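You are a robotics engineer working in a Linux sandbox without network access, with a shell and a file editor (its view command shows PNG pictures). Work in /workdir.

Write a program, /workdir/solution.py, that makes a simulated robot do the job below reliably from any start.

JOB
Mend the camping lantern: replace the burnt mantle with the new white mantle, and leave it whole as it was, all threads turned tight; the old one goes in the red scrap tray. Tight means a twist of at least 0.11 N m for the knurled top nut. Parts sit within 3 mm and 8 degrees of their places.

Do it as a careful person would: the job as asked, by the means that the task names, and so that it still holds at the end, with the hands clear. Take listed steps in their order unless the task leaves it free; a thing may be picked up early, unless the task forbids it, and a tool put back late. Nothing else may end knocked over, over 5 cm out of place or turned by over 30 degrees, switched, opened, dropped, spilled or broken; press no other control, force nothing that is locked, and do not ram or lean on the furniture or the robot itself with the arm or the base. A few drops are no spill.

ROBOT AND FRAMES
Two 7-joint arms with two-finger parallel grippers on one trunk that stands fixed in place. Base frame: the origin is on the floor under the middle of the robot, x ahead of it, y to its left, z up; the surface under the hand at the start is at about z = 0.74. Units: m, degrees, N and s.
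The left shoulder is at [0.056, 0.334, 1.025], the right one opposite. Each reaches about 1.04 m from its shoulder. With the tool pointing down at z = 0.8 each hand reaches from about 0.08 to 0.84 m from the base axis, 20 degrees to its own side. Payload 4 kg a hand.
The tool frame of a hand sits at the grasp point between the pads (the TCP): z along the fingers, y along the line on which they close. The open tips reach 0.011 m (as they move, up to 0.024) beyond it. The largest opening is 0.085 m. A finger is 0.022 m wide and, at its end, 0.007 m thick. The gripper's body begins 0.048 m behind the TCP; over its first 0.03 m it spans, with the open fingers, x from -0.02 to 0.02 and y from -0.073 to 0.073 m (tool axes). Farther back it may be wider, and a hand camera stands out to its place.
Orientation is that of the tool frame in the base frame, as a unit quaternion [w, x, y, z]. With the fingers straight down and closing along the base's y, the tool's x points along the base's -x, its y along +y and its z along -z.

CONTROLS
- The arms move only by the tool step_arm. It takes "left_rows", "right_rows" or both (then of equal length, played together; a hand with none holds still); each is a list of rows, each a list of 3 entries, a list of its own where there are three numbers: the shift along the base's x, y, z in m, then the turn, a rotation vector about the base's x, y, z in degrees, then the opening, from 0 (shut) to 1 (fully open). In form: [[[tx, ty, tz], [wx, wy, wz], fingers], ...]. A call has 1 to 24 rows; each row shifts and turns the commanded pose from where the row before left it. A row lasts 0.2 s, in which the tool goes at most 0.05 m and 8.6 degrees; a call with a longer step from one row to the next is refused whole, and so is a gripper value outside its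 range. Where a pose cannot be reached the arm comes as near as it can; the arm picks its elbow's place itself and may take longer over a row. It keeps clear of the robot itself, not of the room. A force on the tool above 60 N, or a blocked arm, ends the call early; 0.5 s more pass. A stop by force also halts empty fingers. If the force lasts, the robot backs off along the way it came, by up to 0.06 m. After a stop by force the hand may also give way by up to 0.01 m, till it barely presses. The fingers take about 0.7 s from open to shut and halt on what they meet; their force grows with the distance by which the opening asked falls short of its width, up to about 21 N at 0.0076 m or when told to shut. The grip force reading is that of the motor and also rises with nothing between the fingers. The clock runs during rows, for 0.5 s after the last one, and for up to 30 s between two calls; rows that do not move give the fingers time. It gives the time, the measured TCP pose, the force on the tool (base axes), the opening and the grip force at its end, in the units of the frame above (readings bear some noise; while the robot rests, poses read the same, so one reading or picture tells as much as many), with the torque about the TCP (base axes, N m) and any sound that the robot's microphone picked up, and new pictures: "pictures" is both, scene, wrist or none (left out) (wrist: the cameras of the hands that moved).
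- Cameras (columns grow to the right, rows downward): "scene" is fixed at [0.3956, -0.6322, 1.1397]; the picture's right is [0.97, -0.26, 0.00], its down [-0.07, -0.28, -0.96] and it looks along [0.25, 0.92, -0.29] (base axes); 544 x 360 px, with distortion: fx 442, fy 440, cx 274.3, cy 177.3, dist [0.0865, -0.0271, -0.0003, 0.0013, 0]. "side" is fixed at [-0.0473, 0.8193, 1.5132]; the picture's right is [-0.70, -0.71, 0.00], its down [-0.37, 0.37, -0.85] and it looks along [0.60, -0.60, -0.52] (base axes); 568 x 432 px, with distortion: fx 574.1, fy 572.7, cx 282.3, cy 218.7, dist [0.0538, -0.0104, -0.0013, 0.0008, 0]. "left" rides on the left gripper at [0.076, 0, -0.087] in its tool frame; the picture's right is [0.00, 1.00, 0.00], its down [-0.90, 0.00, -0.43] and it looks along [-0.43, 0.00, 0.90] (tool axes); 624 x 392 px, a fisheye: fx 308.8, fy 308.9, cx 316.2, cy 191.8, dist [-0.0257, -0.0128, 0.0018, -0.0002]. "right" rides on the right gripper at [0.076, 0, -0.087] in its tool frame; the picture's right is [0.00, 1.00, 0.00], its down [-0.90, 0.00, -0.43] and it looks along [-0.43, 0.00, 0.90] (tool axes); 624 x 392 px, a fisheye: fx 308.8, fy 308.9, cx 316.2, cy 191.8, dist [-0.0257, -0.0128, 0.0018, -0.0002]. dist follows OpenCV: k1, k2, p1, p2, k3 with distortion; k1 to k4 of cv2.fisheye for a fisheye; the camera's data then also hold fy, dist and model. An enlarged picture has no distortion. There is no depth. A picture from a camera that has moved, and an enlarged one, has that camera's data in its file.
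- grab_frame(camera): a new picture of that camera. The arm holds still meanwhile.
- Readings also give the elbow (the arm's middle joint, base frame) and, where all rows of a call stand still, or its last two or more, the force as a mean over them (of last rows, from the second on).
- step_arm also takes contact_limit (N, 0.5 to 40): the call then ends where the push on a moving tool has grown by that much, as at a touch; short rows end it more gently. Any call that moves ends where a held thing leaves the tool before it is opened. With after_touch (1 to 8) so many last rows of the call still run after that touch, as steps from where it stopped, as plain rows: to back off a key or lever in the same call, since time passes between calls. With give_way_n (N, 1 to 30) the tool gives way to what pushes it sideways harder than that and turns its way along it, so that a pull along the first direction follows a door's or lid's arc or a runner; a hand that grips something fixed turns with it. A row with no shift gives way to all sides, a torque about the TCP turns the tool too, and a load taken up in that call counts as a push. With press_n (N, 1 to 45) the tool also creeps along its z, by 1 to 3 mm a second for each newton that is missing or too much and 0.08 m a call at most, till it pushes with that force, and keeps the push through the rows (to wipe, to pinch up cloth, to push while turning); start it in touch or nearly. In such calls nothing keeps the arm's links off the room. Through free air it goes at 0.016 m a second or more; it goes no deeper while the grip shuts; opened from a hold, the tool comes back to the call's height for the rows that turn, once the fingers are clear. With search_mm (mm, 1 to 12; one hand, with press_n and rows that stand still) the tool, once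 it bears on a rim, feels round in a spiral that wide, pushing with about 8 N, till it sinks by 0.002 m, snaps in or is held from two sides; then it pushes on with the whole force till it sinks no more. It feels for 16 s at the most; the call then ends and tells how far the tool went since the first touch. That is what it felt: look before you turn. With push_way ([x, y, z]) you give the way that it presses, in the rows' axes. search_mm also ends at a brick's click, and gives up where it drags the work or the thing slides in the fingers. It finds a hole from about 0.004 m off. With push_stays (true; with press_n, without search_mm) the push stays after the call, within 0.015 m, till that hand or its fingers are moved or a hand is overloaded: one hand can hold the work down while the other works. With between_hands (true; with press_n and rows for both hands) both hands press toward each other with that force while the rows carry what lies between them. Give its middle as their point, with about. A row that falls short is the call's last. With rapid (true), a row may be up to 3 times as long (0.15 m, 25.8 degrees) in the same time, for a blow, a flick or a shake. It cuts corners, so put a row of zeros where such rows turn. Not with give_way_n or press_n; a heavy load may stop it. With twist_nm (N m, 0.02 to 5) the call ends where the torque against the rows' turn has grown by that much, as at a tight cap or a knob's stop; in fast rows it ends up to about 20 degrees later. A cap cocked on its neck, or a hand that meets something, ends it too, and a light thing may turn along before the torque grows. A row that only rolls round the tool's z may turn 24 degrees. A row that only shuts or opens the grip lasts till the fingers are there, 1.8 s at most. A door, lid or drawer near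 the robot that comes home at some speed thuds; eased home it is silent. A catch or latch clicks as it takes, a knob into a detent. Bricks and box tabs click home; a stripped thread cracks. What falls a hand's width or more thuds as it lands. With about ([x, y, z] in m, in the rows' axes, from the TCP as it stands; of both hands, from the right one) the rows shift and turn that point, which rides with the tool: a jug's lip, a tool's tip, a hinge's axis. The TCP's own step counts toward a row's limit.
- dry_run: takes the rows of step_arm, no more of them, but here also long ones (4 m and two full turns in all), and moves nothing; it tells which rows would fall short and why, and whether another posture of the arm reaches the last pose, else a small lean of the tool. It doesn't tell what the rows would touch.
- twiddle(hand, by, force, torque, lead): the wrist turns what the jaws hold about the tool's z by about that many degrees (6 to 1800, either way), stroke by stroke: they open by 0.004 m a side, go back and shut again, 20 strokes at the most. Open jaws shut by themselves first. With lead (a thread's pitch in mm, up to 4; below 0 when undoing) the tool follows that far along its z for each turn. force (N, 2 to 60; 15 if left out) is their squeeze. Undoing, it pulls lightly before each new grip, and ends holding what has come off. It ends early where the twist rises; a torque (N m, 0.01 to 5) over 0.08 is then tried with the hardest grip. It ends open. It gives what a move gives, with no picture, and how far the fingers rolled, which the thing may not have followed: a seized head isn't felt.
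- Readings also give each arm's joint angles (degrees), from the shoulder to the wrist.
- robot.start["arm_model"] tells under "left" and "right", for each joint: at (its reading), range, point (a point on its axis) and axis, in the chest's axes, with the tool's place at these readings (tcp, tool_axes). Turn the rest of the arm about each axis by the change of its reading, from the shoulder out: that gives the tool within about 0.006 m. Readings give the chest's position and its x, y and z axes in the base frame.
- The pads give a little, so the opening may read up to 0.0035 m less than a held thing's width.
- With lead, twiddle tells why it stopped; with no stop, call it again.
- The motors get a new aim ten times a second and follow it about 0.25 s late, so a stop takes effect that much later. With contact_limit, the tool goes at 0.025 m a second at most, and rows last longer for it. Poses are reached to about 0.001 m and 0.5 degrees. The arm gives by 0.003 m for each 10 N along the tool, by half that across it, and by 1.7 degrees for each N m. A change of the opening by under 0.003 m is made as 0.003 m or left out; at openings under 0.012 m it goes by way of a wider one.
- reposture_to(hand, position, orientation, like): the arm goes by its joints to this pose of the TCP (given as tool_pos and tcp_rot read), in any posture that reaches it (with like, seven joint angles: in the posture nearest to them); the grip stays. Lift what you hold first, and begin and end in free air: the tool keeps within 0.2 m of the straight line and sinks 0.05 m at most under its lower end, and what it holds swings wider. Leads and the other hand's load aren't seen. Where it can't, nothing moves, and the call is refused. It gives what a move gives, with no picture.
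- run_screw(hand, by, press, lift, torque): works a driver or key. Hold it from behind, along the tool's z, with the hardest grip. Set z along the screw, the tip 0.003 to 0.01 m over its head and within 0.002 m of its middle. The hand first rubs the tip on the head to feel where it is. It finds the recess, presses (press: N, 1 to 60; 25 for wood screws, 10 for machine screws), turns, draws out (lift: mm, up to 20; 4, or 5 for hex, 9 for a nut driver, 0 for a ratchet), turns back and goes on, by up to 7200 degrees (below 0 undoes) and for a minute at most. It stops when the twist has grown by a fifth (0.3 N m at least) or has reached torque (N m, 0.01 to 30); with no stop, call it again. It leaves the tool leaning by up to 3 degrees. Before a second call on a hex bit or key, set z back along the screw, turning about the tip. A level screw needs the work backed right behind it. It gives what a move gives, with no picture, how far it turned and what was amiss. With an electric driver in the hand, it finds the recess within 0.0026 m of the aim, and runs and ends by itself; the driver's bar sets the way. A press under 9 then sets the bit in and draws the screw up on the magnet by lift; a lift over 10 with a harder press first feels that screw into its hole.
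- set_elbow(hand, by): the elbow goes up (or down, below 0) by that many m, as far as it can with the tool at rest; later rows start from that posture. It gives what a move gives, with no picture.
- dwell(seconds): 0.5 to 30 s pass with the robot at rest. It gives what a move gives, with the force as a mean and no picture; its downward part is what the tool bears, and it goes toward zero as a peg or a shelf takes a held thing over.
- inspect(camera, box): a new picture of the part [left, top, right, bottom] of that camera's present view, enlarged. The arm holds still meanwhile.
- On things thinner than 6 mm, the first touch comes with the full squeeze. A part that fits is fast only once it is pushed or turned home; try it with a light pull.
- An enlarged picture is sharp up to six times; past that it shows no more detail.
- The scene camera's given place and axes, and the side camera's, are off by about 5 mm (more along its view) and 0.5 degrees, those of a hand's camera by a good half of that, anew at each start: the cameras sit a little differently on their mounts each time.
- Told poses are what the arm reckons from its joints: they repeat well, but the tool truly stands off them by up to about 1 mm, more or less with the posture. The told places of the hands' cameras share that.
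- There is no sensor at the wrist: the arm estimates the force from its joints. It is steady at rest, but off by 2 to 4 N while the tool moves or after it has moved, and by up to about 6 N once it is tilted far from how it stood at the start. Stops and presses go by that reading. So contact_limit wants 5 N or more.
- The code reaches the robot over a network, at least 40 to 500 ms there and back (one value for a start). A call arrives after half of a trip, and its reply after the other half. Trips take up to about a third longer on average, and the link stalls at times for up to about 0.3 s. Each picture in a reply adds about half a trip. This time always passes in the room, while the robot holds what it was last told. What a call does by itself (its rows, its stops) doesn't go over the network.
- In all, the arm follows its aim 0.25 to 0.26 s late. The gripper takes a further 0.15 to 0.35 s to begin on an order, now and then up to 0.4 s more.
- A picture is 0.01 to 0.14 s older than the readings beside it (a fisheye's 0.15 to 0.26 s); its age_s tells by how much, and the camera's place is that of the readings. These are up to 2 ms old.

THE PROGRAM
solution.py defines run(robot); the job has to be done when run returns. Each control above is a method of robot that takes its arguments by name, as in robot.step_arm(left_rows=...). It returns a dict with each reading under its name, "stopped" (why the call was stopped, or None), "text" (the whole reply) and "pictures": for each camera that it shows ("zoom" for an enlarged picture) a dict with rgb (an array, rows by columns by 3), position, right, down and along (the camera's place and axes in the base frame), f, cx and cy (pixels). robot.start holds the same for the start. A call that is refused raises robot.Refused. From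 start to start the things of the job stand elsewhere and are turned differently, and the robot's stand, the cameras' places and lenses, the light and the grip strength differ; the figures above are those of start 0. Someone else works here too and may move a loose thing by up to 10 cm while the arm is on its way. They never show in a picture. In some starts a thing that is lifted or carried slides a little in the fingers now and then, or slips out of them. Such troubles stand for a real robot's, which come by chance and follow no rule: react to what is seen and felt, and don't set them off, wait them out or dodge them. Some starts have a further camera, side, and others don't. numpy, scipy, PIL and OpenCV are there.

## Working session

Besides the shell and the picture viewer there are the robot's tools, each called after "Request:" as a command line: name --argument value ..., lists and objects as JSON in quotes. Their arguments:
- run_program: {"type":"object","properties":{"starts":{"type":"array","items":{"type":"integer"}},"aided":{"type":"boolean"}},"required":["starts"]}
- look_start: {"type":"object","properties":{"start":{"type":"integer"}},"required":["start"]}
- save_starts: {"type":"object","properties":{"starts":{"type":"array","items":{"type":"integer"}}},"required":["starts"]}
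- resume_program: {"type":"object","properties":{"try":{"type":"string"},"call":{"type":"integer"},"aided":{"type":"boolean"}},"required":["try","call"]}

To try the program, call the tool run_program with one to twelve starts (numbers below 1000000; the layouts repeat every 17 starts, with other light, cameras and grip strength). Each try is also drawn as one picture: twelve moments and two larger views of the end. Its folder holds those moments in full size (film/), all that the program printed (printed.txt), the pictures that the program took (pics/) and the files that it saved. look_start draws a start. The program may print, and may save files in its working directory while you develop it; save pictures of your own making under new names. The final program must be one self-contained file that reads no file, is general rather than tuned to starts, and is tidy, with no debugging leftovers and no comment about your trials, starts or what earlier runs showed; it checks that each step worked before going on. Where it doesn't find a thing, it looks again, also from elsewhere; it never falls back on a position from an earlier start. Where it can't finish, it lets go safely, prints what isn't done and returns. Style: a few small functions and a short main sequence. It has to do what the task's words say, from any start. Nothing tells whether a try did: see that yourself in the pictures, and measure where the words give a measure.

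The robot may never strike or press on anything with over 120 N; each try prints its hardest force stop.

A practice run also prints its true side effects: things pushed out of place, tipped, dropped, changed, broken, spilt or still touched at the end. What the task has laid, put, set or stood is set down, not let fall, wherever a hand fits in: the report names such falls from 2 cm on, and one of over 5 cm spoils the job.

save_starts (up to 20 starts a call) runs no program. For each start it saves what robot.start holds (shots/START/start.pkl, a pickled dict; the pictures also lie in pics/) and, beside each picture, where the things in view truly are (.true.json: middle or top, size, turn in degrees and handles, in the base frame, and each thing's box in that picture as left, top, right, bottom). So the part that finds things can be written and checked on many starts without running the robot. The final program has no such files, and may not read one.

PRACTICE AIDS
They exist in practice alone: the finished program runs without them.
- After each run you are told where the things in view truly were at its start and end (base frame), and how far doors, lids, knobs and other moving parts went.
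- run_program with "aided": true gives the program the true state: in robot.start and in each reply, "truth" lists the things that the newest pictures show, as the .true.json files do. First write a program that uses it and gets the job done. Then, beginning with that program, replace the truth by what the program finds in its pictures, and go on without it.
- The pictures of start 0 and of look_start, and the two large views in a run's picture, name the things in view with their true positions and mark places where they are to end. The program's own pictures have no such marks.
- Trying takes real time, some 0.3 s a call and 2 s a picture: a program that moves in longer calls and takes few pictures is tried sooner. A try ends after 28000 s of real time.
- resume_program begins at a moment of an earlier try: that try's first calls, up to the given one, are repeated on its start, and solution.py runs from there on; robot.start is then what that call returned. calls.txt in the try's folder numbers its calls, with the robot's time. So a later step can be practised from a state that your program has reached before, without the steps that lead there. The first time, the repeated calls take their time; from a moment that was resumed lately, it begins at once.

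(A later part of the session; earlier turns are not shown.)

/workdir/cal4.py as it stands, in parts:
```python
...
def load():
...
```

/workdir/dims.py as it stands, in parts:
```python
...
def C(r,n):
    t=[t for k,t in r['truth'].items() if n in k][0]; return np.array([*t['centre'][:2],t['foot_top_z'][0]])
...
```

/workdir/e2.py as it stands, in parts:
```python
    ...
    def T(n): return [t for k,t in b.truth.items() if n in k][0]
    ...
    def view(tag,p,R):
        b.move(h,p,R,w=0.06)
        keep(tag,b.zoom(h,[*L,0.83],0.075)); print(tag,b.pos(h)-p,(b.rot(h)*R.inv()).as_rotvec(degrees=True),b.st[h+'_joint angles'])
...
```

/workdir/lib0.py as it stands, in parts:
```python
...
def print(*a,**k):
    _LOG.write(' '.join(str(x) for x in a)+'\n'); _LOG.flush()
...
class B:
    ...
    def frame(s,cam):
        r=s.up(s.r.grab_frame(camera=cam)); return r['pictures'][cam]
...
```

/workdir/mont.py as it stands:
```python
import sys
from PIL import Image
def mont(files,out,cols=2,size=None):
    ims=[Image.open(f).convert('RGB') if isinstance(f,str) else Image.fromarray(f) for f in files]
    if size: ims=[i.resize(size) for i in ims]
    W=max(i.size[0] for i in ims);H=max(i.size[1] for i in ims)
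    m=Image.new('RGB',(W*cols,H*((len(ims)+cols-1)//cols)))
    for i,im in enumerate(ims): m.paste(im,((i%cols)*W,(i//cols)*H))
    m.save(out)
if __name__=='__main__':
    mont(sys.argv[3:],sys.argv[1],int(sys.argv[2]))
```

```bash
mkdir -p /workdir/src && cd /workdir && cat > src/a_head.py <<'E'
"""Mend the camping lantern.

One hand takes the lantern apart, swaps the mantle and builds it up again; the
other holds the tank down while the top nut is turned. All the parts are round,
so the working hand's camera finds them by their rims.
"""
from itertools import pairwise, product

import cv2
import numpy as np
from scipy.optimize import least_squares
from scipy.spatial.transform import Rotation as Rot

MM = 0.001
UP = np.array([0.0, 0.0, 1.0])
TABLE = 0.74
ROD_TOP = TABLE + 155 * MM
PINCH = 18 * MM * UP  # where the pads' ends pinch, in the tool frame
FULL_GAP = 85 * MM
TRIES = 8


class Mishap(Exception):
    """A step did not work; it may be tried again."""


class Failure(Exception):
    """The job cannot go on."""


class Part:
    """A round thing that stands upright; its sizes are given in mm.

    seat is the height of its foot in the lantern; grip and width tell how high
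    above its foot it is pinched and how wide it is there. A rim is (radius,
    height, degrees seen to either side of the camera's bearing). tint tells from
    its wall's colour, over the table's, whether it may be this part.
    """

    def __init__(self, name, radius, height, seat, grip, width, rims, tint=None):
        self.name, self.tint = name, tint
        self.radius, self.height, self.seat = radius * MM, height * MM, TABLE + seat * MM
        self.grip, self.width = grip * MM, width * MM
        self.rims = np.array(rims) * [MM, MM, np.pi / 180]
        self.foot = None


MANTLE_RIMS = [(12.3, 36, 180), (6.65, 35.9, 180)]
NUT = Part("top nut", 11, 16, 149, 7.7, 21.6, [(9, 14.4, 180), (11.2, 10.6, 180)],
           lambda rgb: rgb[0] > 1.5 * rgb[2])
HOOD = Part("hood", 42, 25, 124, 20.5, 30.5, [(41.9, 2, 180), (16, 24, 180)])
SHIELD = Part("heat shield", 28.5, 21, 110, 16.5, 17.2, [(28.3, 8.5, 180), (8.7, 20.8, 180)])
GLOBE = Part("globe", 28, 56, 60, 38, 55.2, [(27.7, 55, 180), (24.7, 55, 180)])
BURNT = Part("burnt mantle", 12.5, 36, 66, 30, 23.7, MANTLE_RIMS, lambda rgb: rgb.mean() < 0.5)
WHITE = Part("white mantle", 12.5, 36, 66, 30, 23.7, MANTLE_RIMS, lambda rgb: rgb.mean() > 0.5)
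BASE = Part("lantern base", 52, 66, 0, 0, 0, [(31.9, 65.6, 50), (46, 34, 70), (52.7, 6, 50)])
RING = Part("lantern base", 52, 66, 0, 0, 0, [(31.9, 65.6, 180), (28.8, 65, 180)])


def unit(vectors):
    return vectors / np.linalg.norm(vectors, axis=-1, keepdims=True)


def apart(a, b):
    """The distance between two points, seen from above."""
    return np.linalg.norm((a - b)[..., :2], axis=-1)


def bearing(vector):
    return np.arctan2(vector[1], vector[0])


def heading(angle):
    return np.stack([np.cos(angle), np.sin(angle), np.zeros_like(angle)], axis=-1)


def at_height(point, z):
    return np.array([point[0], point[1], z])


E
cat > src/b_see.py <<'E'
# Seeing

class View:
    """An enlarged picture from a hand's camera, with the place it was taken from."""

    def __init__(self, picture, tool_pos, tool_rot, gap, mount):
        self.image = cv2.GaussianBlur(picture["rgb"].astype(np.float32), (0, 0), 1.0)
        self.focal, self.centre = picture["f"], np.array([picture["cx"], picture["cy"]])
        self.tool_pos, self.tool_axes, self.gap = tool_pos, tool_rot.as_matrix(), gap
        self.place(mount)

    def place(self, mount):
        """mount is the camera's position and rotation vector in the tool frame."""
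        self.eye = self.tool_pos + self.tool_axes @ mount[:3]
        self.axes = self.tool_axes @ Rot.from_rotvec(mount[3:]).as_matrix()

    def local(self, points):
        return (points - self.eye) @ self.axes

    def project(self, points):
        local = self.local(points)
        return self.focal * local[..., :2] / np.maximum(local[..., 2:], MM) + self.centre

    def sample(self, pixels):
        return cv2.remap(self.image, pixels.astype(np.float32), None, cv2.INTER_LINEAR,
                         borderMode=cv2.BORDER_REPLICATE)

    def sees(self, points):
        """Which points lie in the picture and are not behind a finger."""
        pixels = self.project(points)
        seen = ((pixels > 2) & (pixels < np.array(self.image.shape[1::-1]) - 3)).all(axis=-1)
        eye, points = (self.eye - self.tool_pos) @ self.tool_axes, (points - self.tool_pos) @ self.tool_axes
        tips = np.interp(self.gap, [0.03, 0.056, FULL_GAP], [0.025, 0.021, 0.013])
        for face in (12 * MM, 0, -12 * MM):
            share = (face - eye[0]) / np.minimum(points[..., :1] - eye[0], -1e-6)
            _, y, z = np.moveaxis(eye + share * (points - eye), -1, 0)
            seen &= (share[..., 0] > 1) | (z > tips) | (abs(y) < self.gap / 2 - 0.5 * MM)
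        return seen

    def from_above(self, middle, reach, step):
        """The picture redrawn on the level plane through middle, and where it is seen."""
        ticks = np.arange(-round(reach / step), round(reach / step) + 1) * step
        points = middle + np.stack(np.meshgrid(ticks, ticks, [0], indexing="ij"), axis=-1)[:, :, 0]
        return points, self.sample(self.project(points)), self.sees(points)


def scan(view, part, guess, span):
    """The foot within span of guess at which edges run best along the rims, and how well."""
    step = max(0.3 * MM, np.linalg.norm(guess - view.eye) / view.focal)
    toward, cells, score = heading(bearing(view.eye - guess)), round(span / step), 0
    for radius, height, arc in part.rims:
        margin = round(radius / step) + 4
        _, image, seen = view.from_above(guess + height * UP, (cells + margin) * step, step)
        slope = np.gradient(image, axis=0) + 1j * np.gradient(image, axis=1)
        run = (slope ** 2).sum(axis=-1)
        run *= seen / (abs(run) + 4)
        ticks = np.arange(-margin, margin + 1)
        spoke = ticks[:, None] + 1j * ticks
        ring = np.exp(-0.5 * (abs(spoke) - radius / step) ** 2)
        ring *= abs(np.angle(spoke / complex(*toward[:2]))) <= arc
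        wanted = ring * np.exp(2j * np.angle(spoke)) / ring.sum()
        match = cv2.filter2D(run.real, -1, wanted.real) + cv2.filter2D(run.imag, -1, wanted.imag)
        shown = cv2.filter2D(seen.astype(float), -1, abs(wanted))
        score = score + (match / np.maximum(shown, 0.5))[margin:-margin, margin:-margin]
    best = np.unravel_index(score.argmax(), score.shape)
    return guess + np.append(np.subtract(best, cells) * step, 0), score.max() / len(part.rims)


def outline(view, part, foot):
    """Points on the rims as the camera sees them, and the way the rims run there."""
    angles = bearing(view.eye - foot) + part.rims[:, 2:] * np.linspace(-1, 1, 90)
    points = foot + part.rims[:, :1, None] * heading(angles) + part.rims[:, 1:2, None] * UP
    return points.reshape(-1, 3), heading(angles + np.pi / 2).reshape(-1, 3)


def edges(view, points, along, reach):
    """For each point the nearby edge in the picture: its pixel, its normal and a weight."""
    pixels = view.project(points)
    along = unit(view.project(points + 0.1 * MM * along) - pixels)
    across = along[:, ::-1] * [1, -1]
    scale = view.focal / np.linalg.norm(points.mean(axis=0) - view.eye)
    cells = max(3, round(reach * scale))
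    steps = np.arange(-cells - 2, cells + 3)
    lines = pixels[:, None] + steps[:, None] * across[:, None]
    profile = np.mean([view.sample(lines + k * along[:, None]) for k in (-2, 0, 2)], axis=0)
    slope = np.linalg.norm(profile[:, 2:] - profile[:, :-2], axis=-1)
    peaks = (slope[:, 1:-1] >= slope[:, 2:]) & (slope[:, 1:-1] >= slope[:, :-2])
    best = (peaks * np.sqrt(slope[:, 1:-1]) * np.exp(-0.5 * (steps[2:-2] / cells) ** 2)).argmax(axis=1)
    rows = np.arange(len(best))
    before, top, after = (slope[rows, best + k] for k in range(3))
    offset = steps[best + 2] + np.clip((before - after) / np.minimum(before - 2 * top + after, -1e-6), -1, 1) / 2
    weight = view.sees(points) * peaks[rows, best] * top / (top + 3) / scale
    return pixels + offset[:, None] * across, across, weight


def fit(view, part, foot, axes=2):
    """Slide the foot along the first axes of the base frame till the rims lie on the edges."""
    ways = np.eye(3)[:axes] * MM
    for reach in (1.2 * MM, 0.8 * MM, 0.6 * MM):
        points, along = outline(view, part, foot)
        pixels, across, weight = edges(view, points, along, reach)

        def misses(shift):
            return ((view.project(points + shift @ ways) - pixels) * across).sum(axis=1) * weight / reach

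        foot = foot + least_squares(misses, np.zeros(axes), loss="cauchy", f_scale=0.25).x @ ways
    return foot


def wall_colour(view, part, foot):
    """The colour of the wall that faces the camera, over that of the table."""
    angles = bearing(view.eye - foot) + np.linspace(-0.7, 0.7, 9)
    wall = foot + part.radius * heading(angles) + np.linspace(0.3, 0.7, 5)[:, None, None] * part.height * UP
    colour = np.median(view.sample(view.project(wall)), axis=(0, 1))
    return colour / np.percentile(view.image[::8, ::8], 65, axis=(0, 1))


def spot(view, part, guess, span):
    """Where the view shows the part's foot within span of guess, or None."""
    foot, score = scan(view, part, guess, span)
    if score < 0.45 or (part.tint and not part.tint(wall_colour(view, part, foot))):
        return None
    return fit(view, part, foot)


E
cat src/a_head.py src/b_see.py > core.py
cat > t1.py <<'E'
import pickle,time,sys
from core import *
from dims import C
np.set_printoptions(precision=2,suppress=True,linewidth=170)
c,s_=np.cos(np.radians(25.5)),np.sin(np.radians(25.5))
A0=np.array([[0,1,0],[-c,0,-s_],[-s_,0,c]]); E0=np.array([0.076,0,-0.087])
def conv(m): return np.r_[E0+m[:3]@A0,Rot.from_matrix(A0.T@Rot.from_rotvec(m[3:]).as_matrix()).as_rotvec()]
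def V(r,m): return View(r['pic'],r['pos'],Rot.from_quat(r['quat'],scalar_first=True),r['w'],conv(m))
D=pickle.load(open('D.pkl','rb'))
PARTS=dict(nut=NUT,hood=HOOD,shield=SHIELD,globe=GLOBE,burnt=BURNT,white=WHITE)
if __name__=='__main__':
  from collections import defaultdict
  out=defaultdict(list); t0=time.time()
  for (run,s),(rec,m,foot) in D.items():
    if run!='005': continue
    off=foot-C(rec[0],'hood'); off[2]=0
    for r in rec:
        n,_,k=r['tag'].partition('_'); v=V(r,m)
        todo=[]
        if n in PARTS and k!='held2': todo.append((n,PARTS[n]))
        if r['tag']=='bare': todo.append(('base',RING))
        if k in('held','on') and n!='white' or r['tag']=='bare': todo.append(('base',BASE))
        for nn,p in todo:
            g=C(r,nn)+off
            f,sc=scan(v,p,g+[0.004,-0.003,0],0.02); f2=fit(v,p,f)
            out[r['tag']+' '+nn+('R' if p is RING else '')].append((sc,(f2-g)[:2]*1e3,wall_colour(v,p,f2)))
  for k,o in out.items():
    print('%-22s'%k,' '.join('%.2f(%4.1f %4.1f)'%(a,*b) for a,b,_ in o), *(np.array([[c.mean(),c[0]/c[2]] for _,_,c in o]).T if k.split()[1] in('nut','white','burnt') else ''))
  print(time.time()-t0)
E
python t1.py
```

```text
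nut_held nut           0.56(-1.2  0.8) 0.51( 0.8 -0.1) 0.57(-0.3 -0.2) 0.53( 0.1  1.0) 0.54(-0.2 -0.5) 0.59(-0.7  0.2) [0.5  0.51 0.46 0.46 0.52 0.5 ] [6.6  7.02 6.5  9.28 5.47 7.1 ]
nut_held base          0.40(-0.7  0.3) 0.35(-0.2  0.0) 0.19( 4.5 11.8) 0.16( 4.6 -9.4) 0.18( 3.8 -8.1) 0.28(-1.6 -0.5)
nut_table nut          0.70(-0.5  0.7) 0.70( 0.9 -0.1) 0.70( 0.2  0.0) 0.70( 0.1  0.9) 0.70( 0.6 -0.3) 0.71(-0.1 -0.1) [0.41 0.41 0.49 0.44 0.44 0.43] [3.53 3.41 2.95 3.14 3.51 3.39]
hood_on hood           0.91(-0.8  1.0) 0.90( 0.6  0.0) 0.89(-0.1  0.7) 0.88( 0.2  0.4) 0.89( 0.9  0.5) 0.90(-0.4  0.9)
hood_on base           0.72(-0.7  0.6) 0.64( 0.4  0.6) 0.56(-0.5  0.7) 0.56( 0.1  1.1) 0.53( 0.9  0.2) 0.59(-0.6  0.7)
hood_gripped hood      0.85(-0.9  0.7) 0.84( 0.5 -0.3) 0.88(-0.1  0.5) 0.86( 0.1  0.6) 0.84( 0.6  0.1) 0.85(-0.2  0.5)
hood_held hood         0.84(-0.4  0.7) 0.81( 0.6 -0.0) 0.88( 0.0  0.2) 0.86( 0.3  0.6) 0.82( 0.6  1.0) 0.85(-0.4  0.6)
hood_held base         0.49( 0.3 -0.2) 0.47(20.1 -5.7) 0.39(16.7 -8.3) 0.40( 0.6  1.5) 0.39(18.5 -5.3) 0.44(17.6 -7.2)
hood_table hood        0.91(-0.8  0.7) 0.89( 0.3 -0.1) 0.89(-0.7  0.4) 0.88( 0.4  0.5) 0.90( 0.5 -0.5) 0.88(-0.3 -0.0)
shield_on shield       0.68(-0.4  0.3) 0.67( 0.4 -0.1) 0.70(-0.2  0.1) 0.69(-0.4  0.1) 0.69( 0.4 -0.1) 0.67(-1.2 -1.2)
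shield_on base         0.88(-0.4  0.2) 0.80( 0.1  0.2) 0.73(-0.5  0.2) 0.77( 0.2  0.8) 0.71( 0.3  0.2) 0.75(-1.0 -1.1)
shield_gripped shield  0.55(-0.9  1.0) 0.54( 1.3 -0.3) 0.55( 0.6 -0.1) 0.57( 0.0  0.2) 0.53( 0.9  0.6) 0.55(-0.3  0.2)
shield_held shield     0.70( 0.0  0.3) 0.68( 1.2 -0.2) 0.76( 0.7 -0.3) 0.71( 0.9  0.3) 0.71( 0.0  0.6) 0.71(-0.2  0.5)
shield_held base       0.50(17.9 -6.3) 0.51(20.1  5.6) 0.43(16.9 -0.5) 0.47(21.6 -7.2) 0.44(20.1  5.8) 0.47(18.8 -4.7)
shield_table shield    0.75(-1.0  0.7) 0.78( 0.6 -0.1) 0.70(-0.5  0.4) 0.70( 0.2  0.7) 0.72( 0.8 -0.2) 0.72(-0.5  0.4)
globe_on globe         0.76(-0.6  0.4) 0.75( 0.4  0.5) 0.78(-0.5  0.4) 0.77(-0.0  1.2) 0.78( 0.6 -0.3) 0.79(-0.8  0.6)
globe_on base          0.90(-0.6  0.3) 0.86( 0.1  0.5) 0.93(-0.7  0.5) 0.93( 0.8  1.1) 0.87( 0.6  0.0) 0.86(-0.7  0.5)
globe_gripped globe    0.62(-0.8  0.4) 0.55( 0.8 -0.1) 0.61( 0.2  0.4) 0.56( 0.0  0.2) 0.63( 0.8  0.1) 0.65(-0.6  0.8)
globe_held globe       0.59(-1.5  0.4) 0.69( 0.8  0.0) 0.59( 0.6  0.1) 0.53( 0.1  0.3) 0.58( 0.3  0.7) 0.58(-1.0  0.1)
globe_held base        0.43(-1.0  0.0) 0.40( 1.0  0.0) 0.29(13.6 -8.5) 0.33(17.4 -6.5) 0.32( 6.1  1.9) 0.37(17.6 -7.8)
globe_table globe      0.75(-1.3  0.8) 0.75( 0.3  0.4) 0.72(-0.5 -0.1) 0.72(-0.5  1.1) 0.73( 0.9 -0.4) 0.78(-0.0  0.5)
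burnt_on burnt         0.66(-0.9 -0.0) 0.64( 0.1  0.4) 0.67(-0.6  0.2) 0.63(-0.9  0.7) 0.64( 0.4 -0.2) 0.64(-1.4  0.3) [0.2  0.22 0.24 0.21 0.18 0.24] [1.3  1.31 1.34 1.34 1.31 1.28]
burnt_on base          0.90(-0.5 -0.1) 0.87( 0.3  0.4) 0.92(-0.5  0.1) 0.93( 0.2  1.0) 0.87( 0.9 -0.3) 0.86(-1.2  0.2)
burnt_gripped burnt    0.37(-1.3  0.7) 0.46(17.5 -8.2) 0.41(-0.3  0.1) 0.34(-0.8  0.9) 0.35( 0.4  0.7) 0.38(-1.0  0.3) [0.21 0.07 0.27 0.23 0.18 0.23] [1.19 1.05 1.2  1.16 1.3  1.3 ]
burnt_held burnt       0.57(-1.3  0.3) 0.59( 0.6 -0.1) 0.68(-0.3  0.0) 0.59( 0.2  0.7) 0.53( 0.6 -0.1) 0.56(-0.7  0.5) [0.21 0.26 0.25 0.24 0.19 0.23] [1.35 1.4  1.42 1.49 1.54 1.42]
burnt_held base        0.45(-1.1  0.1) 0.41(-0.1  0.1) 0.30( 2.1 -2.4) 0.33( 2.8  2.7) 0.32( 5.5  1.6) 0.38( 0.5 -0.0)
burnt_table burnt      0.88(-1.7  0.4) 0.86(-0.4 -0.0) 0.86(-0.6 -0.3) 0.84( 0.2  0.7) 0.87( 0.1 -0.3) 0.88(-1.6  0.4) [0.15 0.17 0.2  0.15 0.15 0.2 ] [1.43 1.32 1.32 1.47 1.37 1.34]
bare baseR             0.85(-1.5  0.3) 0.82(-0.4  0.2) 0.85(-0.6  0.5) 0.85( 0.3  1.4) 0.84( 0.3  0.6) 0.84(-1.3  0.1)
bare base              0.89(-1.4  0.2) 0.87(-0.4  0.1) 0.94(-0.5  0.5) 0.94( 0.2  1.4) 0.85( 0.4  0.4) 0.87(-1.2  0.0)
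white_table white      0.82(-0.0  1.2) 0.78(-0.2 -0.2) 0.17(-7.5 -4.4) 0.79( 0.3  1.6) 0.83(-0.0  0.6) 0.81(-0.1  1.1) [1.19 1.26 0.85 1.36 1.3  1.13] [0.98 1.06 1.16 1.06 1.04 1.02]
white_held white       0.83(-0.6  1.0) 0.76(-0.1  0.3) 0.74( 0.1  0.3) 0.77(-0.1  1.0) 0.74( 1.0  0.7) 0.39(-0.8  1.3) [0.79 1.38 1.4  1.5  1.42 1.18] [1.06 1.03 1.03 1.   1.02 1.04]
nut_on nut             0.69(-0.3  0.3) [0.39] [24.97]
nut_on base            0.40(-0.1  0.9)
nut_gripped nut        0.56(-0.6  0.4) [0.42] [27.69]
17.766140699386597
```

```bash
cd /workdir && cat > t2.py <<'E'
import pickle,json,glob,numpy as np,cv2
np.set_printoptions(precision=2,suppress=True,linewidth=170)
for s in range(17):
    st=pickle.load(open(f'shots/{s}/start.pkl','rb')); o=[]
    for cam in('left','right'):
        th=json.load(open(glob.glob(f'shots/{s}/pics/*_{cam}.true.json')[0]))['things']; im=st['pictures'][cam]['rgb'].astype(float)
        for n in('tray','hood'):
            for t in th:
                if n in t['name'] and 'box' in t:
                    l,a,r,b=t['box']; px=im[a:b,l:r].reshape(-1,3); px=px[px[:,0]>1.8*px[:,1]]
                    if len(px)>200: o.append('%s g/r %s (g-b)/r %s'%(n,np.percentile(px[:,1]/px[:,0],[10,50,90]),np.percentile((px[:,1]-px[:,2])/px[:,0],[10,50,90])))
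    print(s,' | '.join(sorted(o)[::max(1,len(o)-1)]))
E
python t2.py
```

```text
0 hood g/r [0.27 0.38 0.49] (g-b)/r [0.13 0.2  0.24] | tray g/r [0.04 0.13 0.31] (g-b)/r [-0.02 -0.01  0.  ]
1 hood g/r [0.3  0.37 0.5 ] (g-b)/r [0.13 0.19 0.23] | tray g/r [0.04 0.1  0.27] (g-b)/r [-0.02 -0.01  0.  ]
2 hood g/r [0.36 0.4  0.5 ] (g-b)/r [0.15 0.22 0.25] | hood g/r [0.44 0.49 0.53] (g-b)/r [0.13 0.16 0.19]
3 hood g/r [0.27 0.48 0.53] (g-b)/r [0.15 0.19 0.22] | hood g/r [0.35 0.39 0.5 ] (g-b)/r [0.16 0.22 0.24]
4 hood g/r [0.28 0.39 0.52] (g-b)/r [0.12 0.19 0.24] | hood g/r [0.29 0.37 0.51] (g-b)/r [0.14 0.22 0.24]
5 hood g/r [0.27 0.39 0.49] (g-b)/r [0.17 0.22 0.25] | tray g/r [0.04 0.13 0.27] (g-b)/r [-0.03 -0.01  0.  ]
6 hood g/r [0.29 0.39 0.5 ] (g-b)/r [0.16 0.22 0.26] | hood g/r [0.31 0.49 0.54] (g-b)/r [0.13 0.18 0.22]
7 hood g/r [0.3  0.38 0.45] (g-b)/r [0.16 0.22 0.24] | tray g/r [0.03 0.13 0.33] (g-b)/r [-0.02 -0.01  0.  ]
8 hood g/r [0.18 0.42 0.52] (g-b)/r [0.01 0.21 0.26] | hood g/r [0.31 0.39 0.51] (g-b)/r [0.17 0.22 0.25]
9 hood g/r [0.25 0.34 0.5 ] (g-b)/r [0.12 0.21 0.24] | tray g/r [0.03 0.14 0.43] (g-b)/r [-0.02  0.    0.22]
10 hood g/r [0.33 0.4  0.47] (g-b)/r [0.19 0.23 0.26]
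11 hood g/r [0.26 0.43 0.52] (g-b)/r [0.13 0.2  0.25] | tray g/r [0.04 0.12 0.32] (g-b)/r [-0.01 -0.    0.01]
12 
13 hood g/r [0.34 0.39 0.46] (g-b)/r [0.18 0.23 0.25] | tray g/r [0.04 0.1  0.34] (g-b)/r [-0.03 -0.02 -0.01]
14 hood g/r [0.14 0.35 0.51] (g-b)/r [-0.01  0.21  0.24] | tray g/r [0.03 0.14 0.46] (g-b)/r [-0.02 -0.01  0.22]
15 hood g/r [0.25 0.43 0.52] (g-b)/r [0.12 0.18 0.24] | tray g/r [0.05 0.14 0.29] (g-b)/r [-0.02 -0.01  0.  ]
16 hood g/r [0.3  0.45 0.52] (g-b)/r [0.17 0.21 0.25] | hood g/r [0.3 0.4 0.5] (g-b)/r [0.18 0.23 0.26]
```

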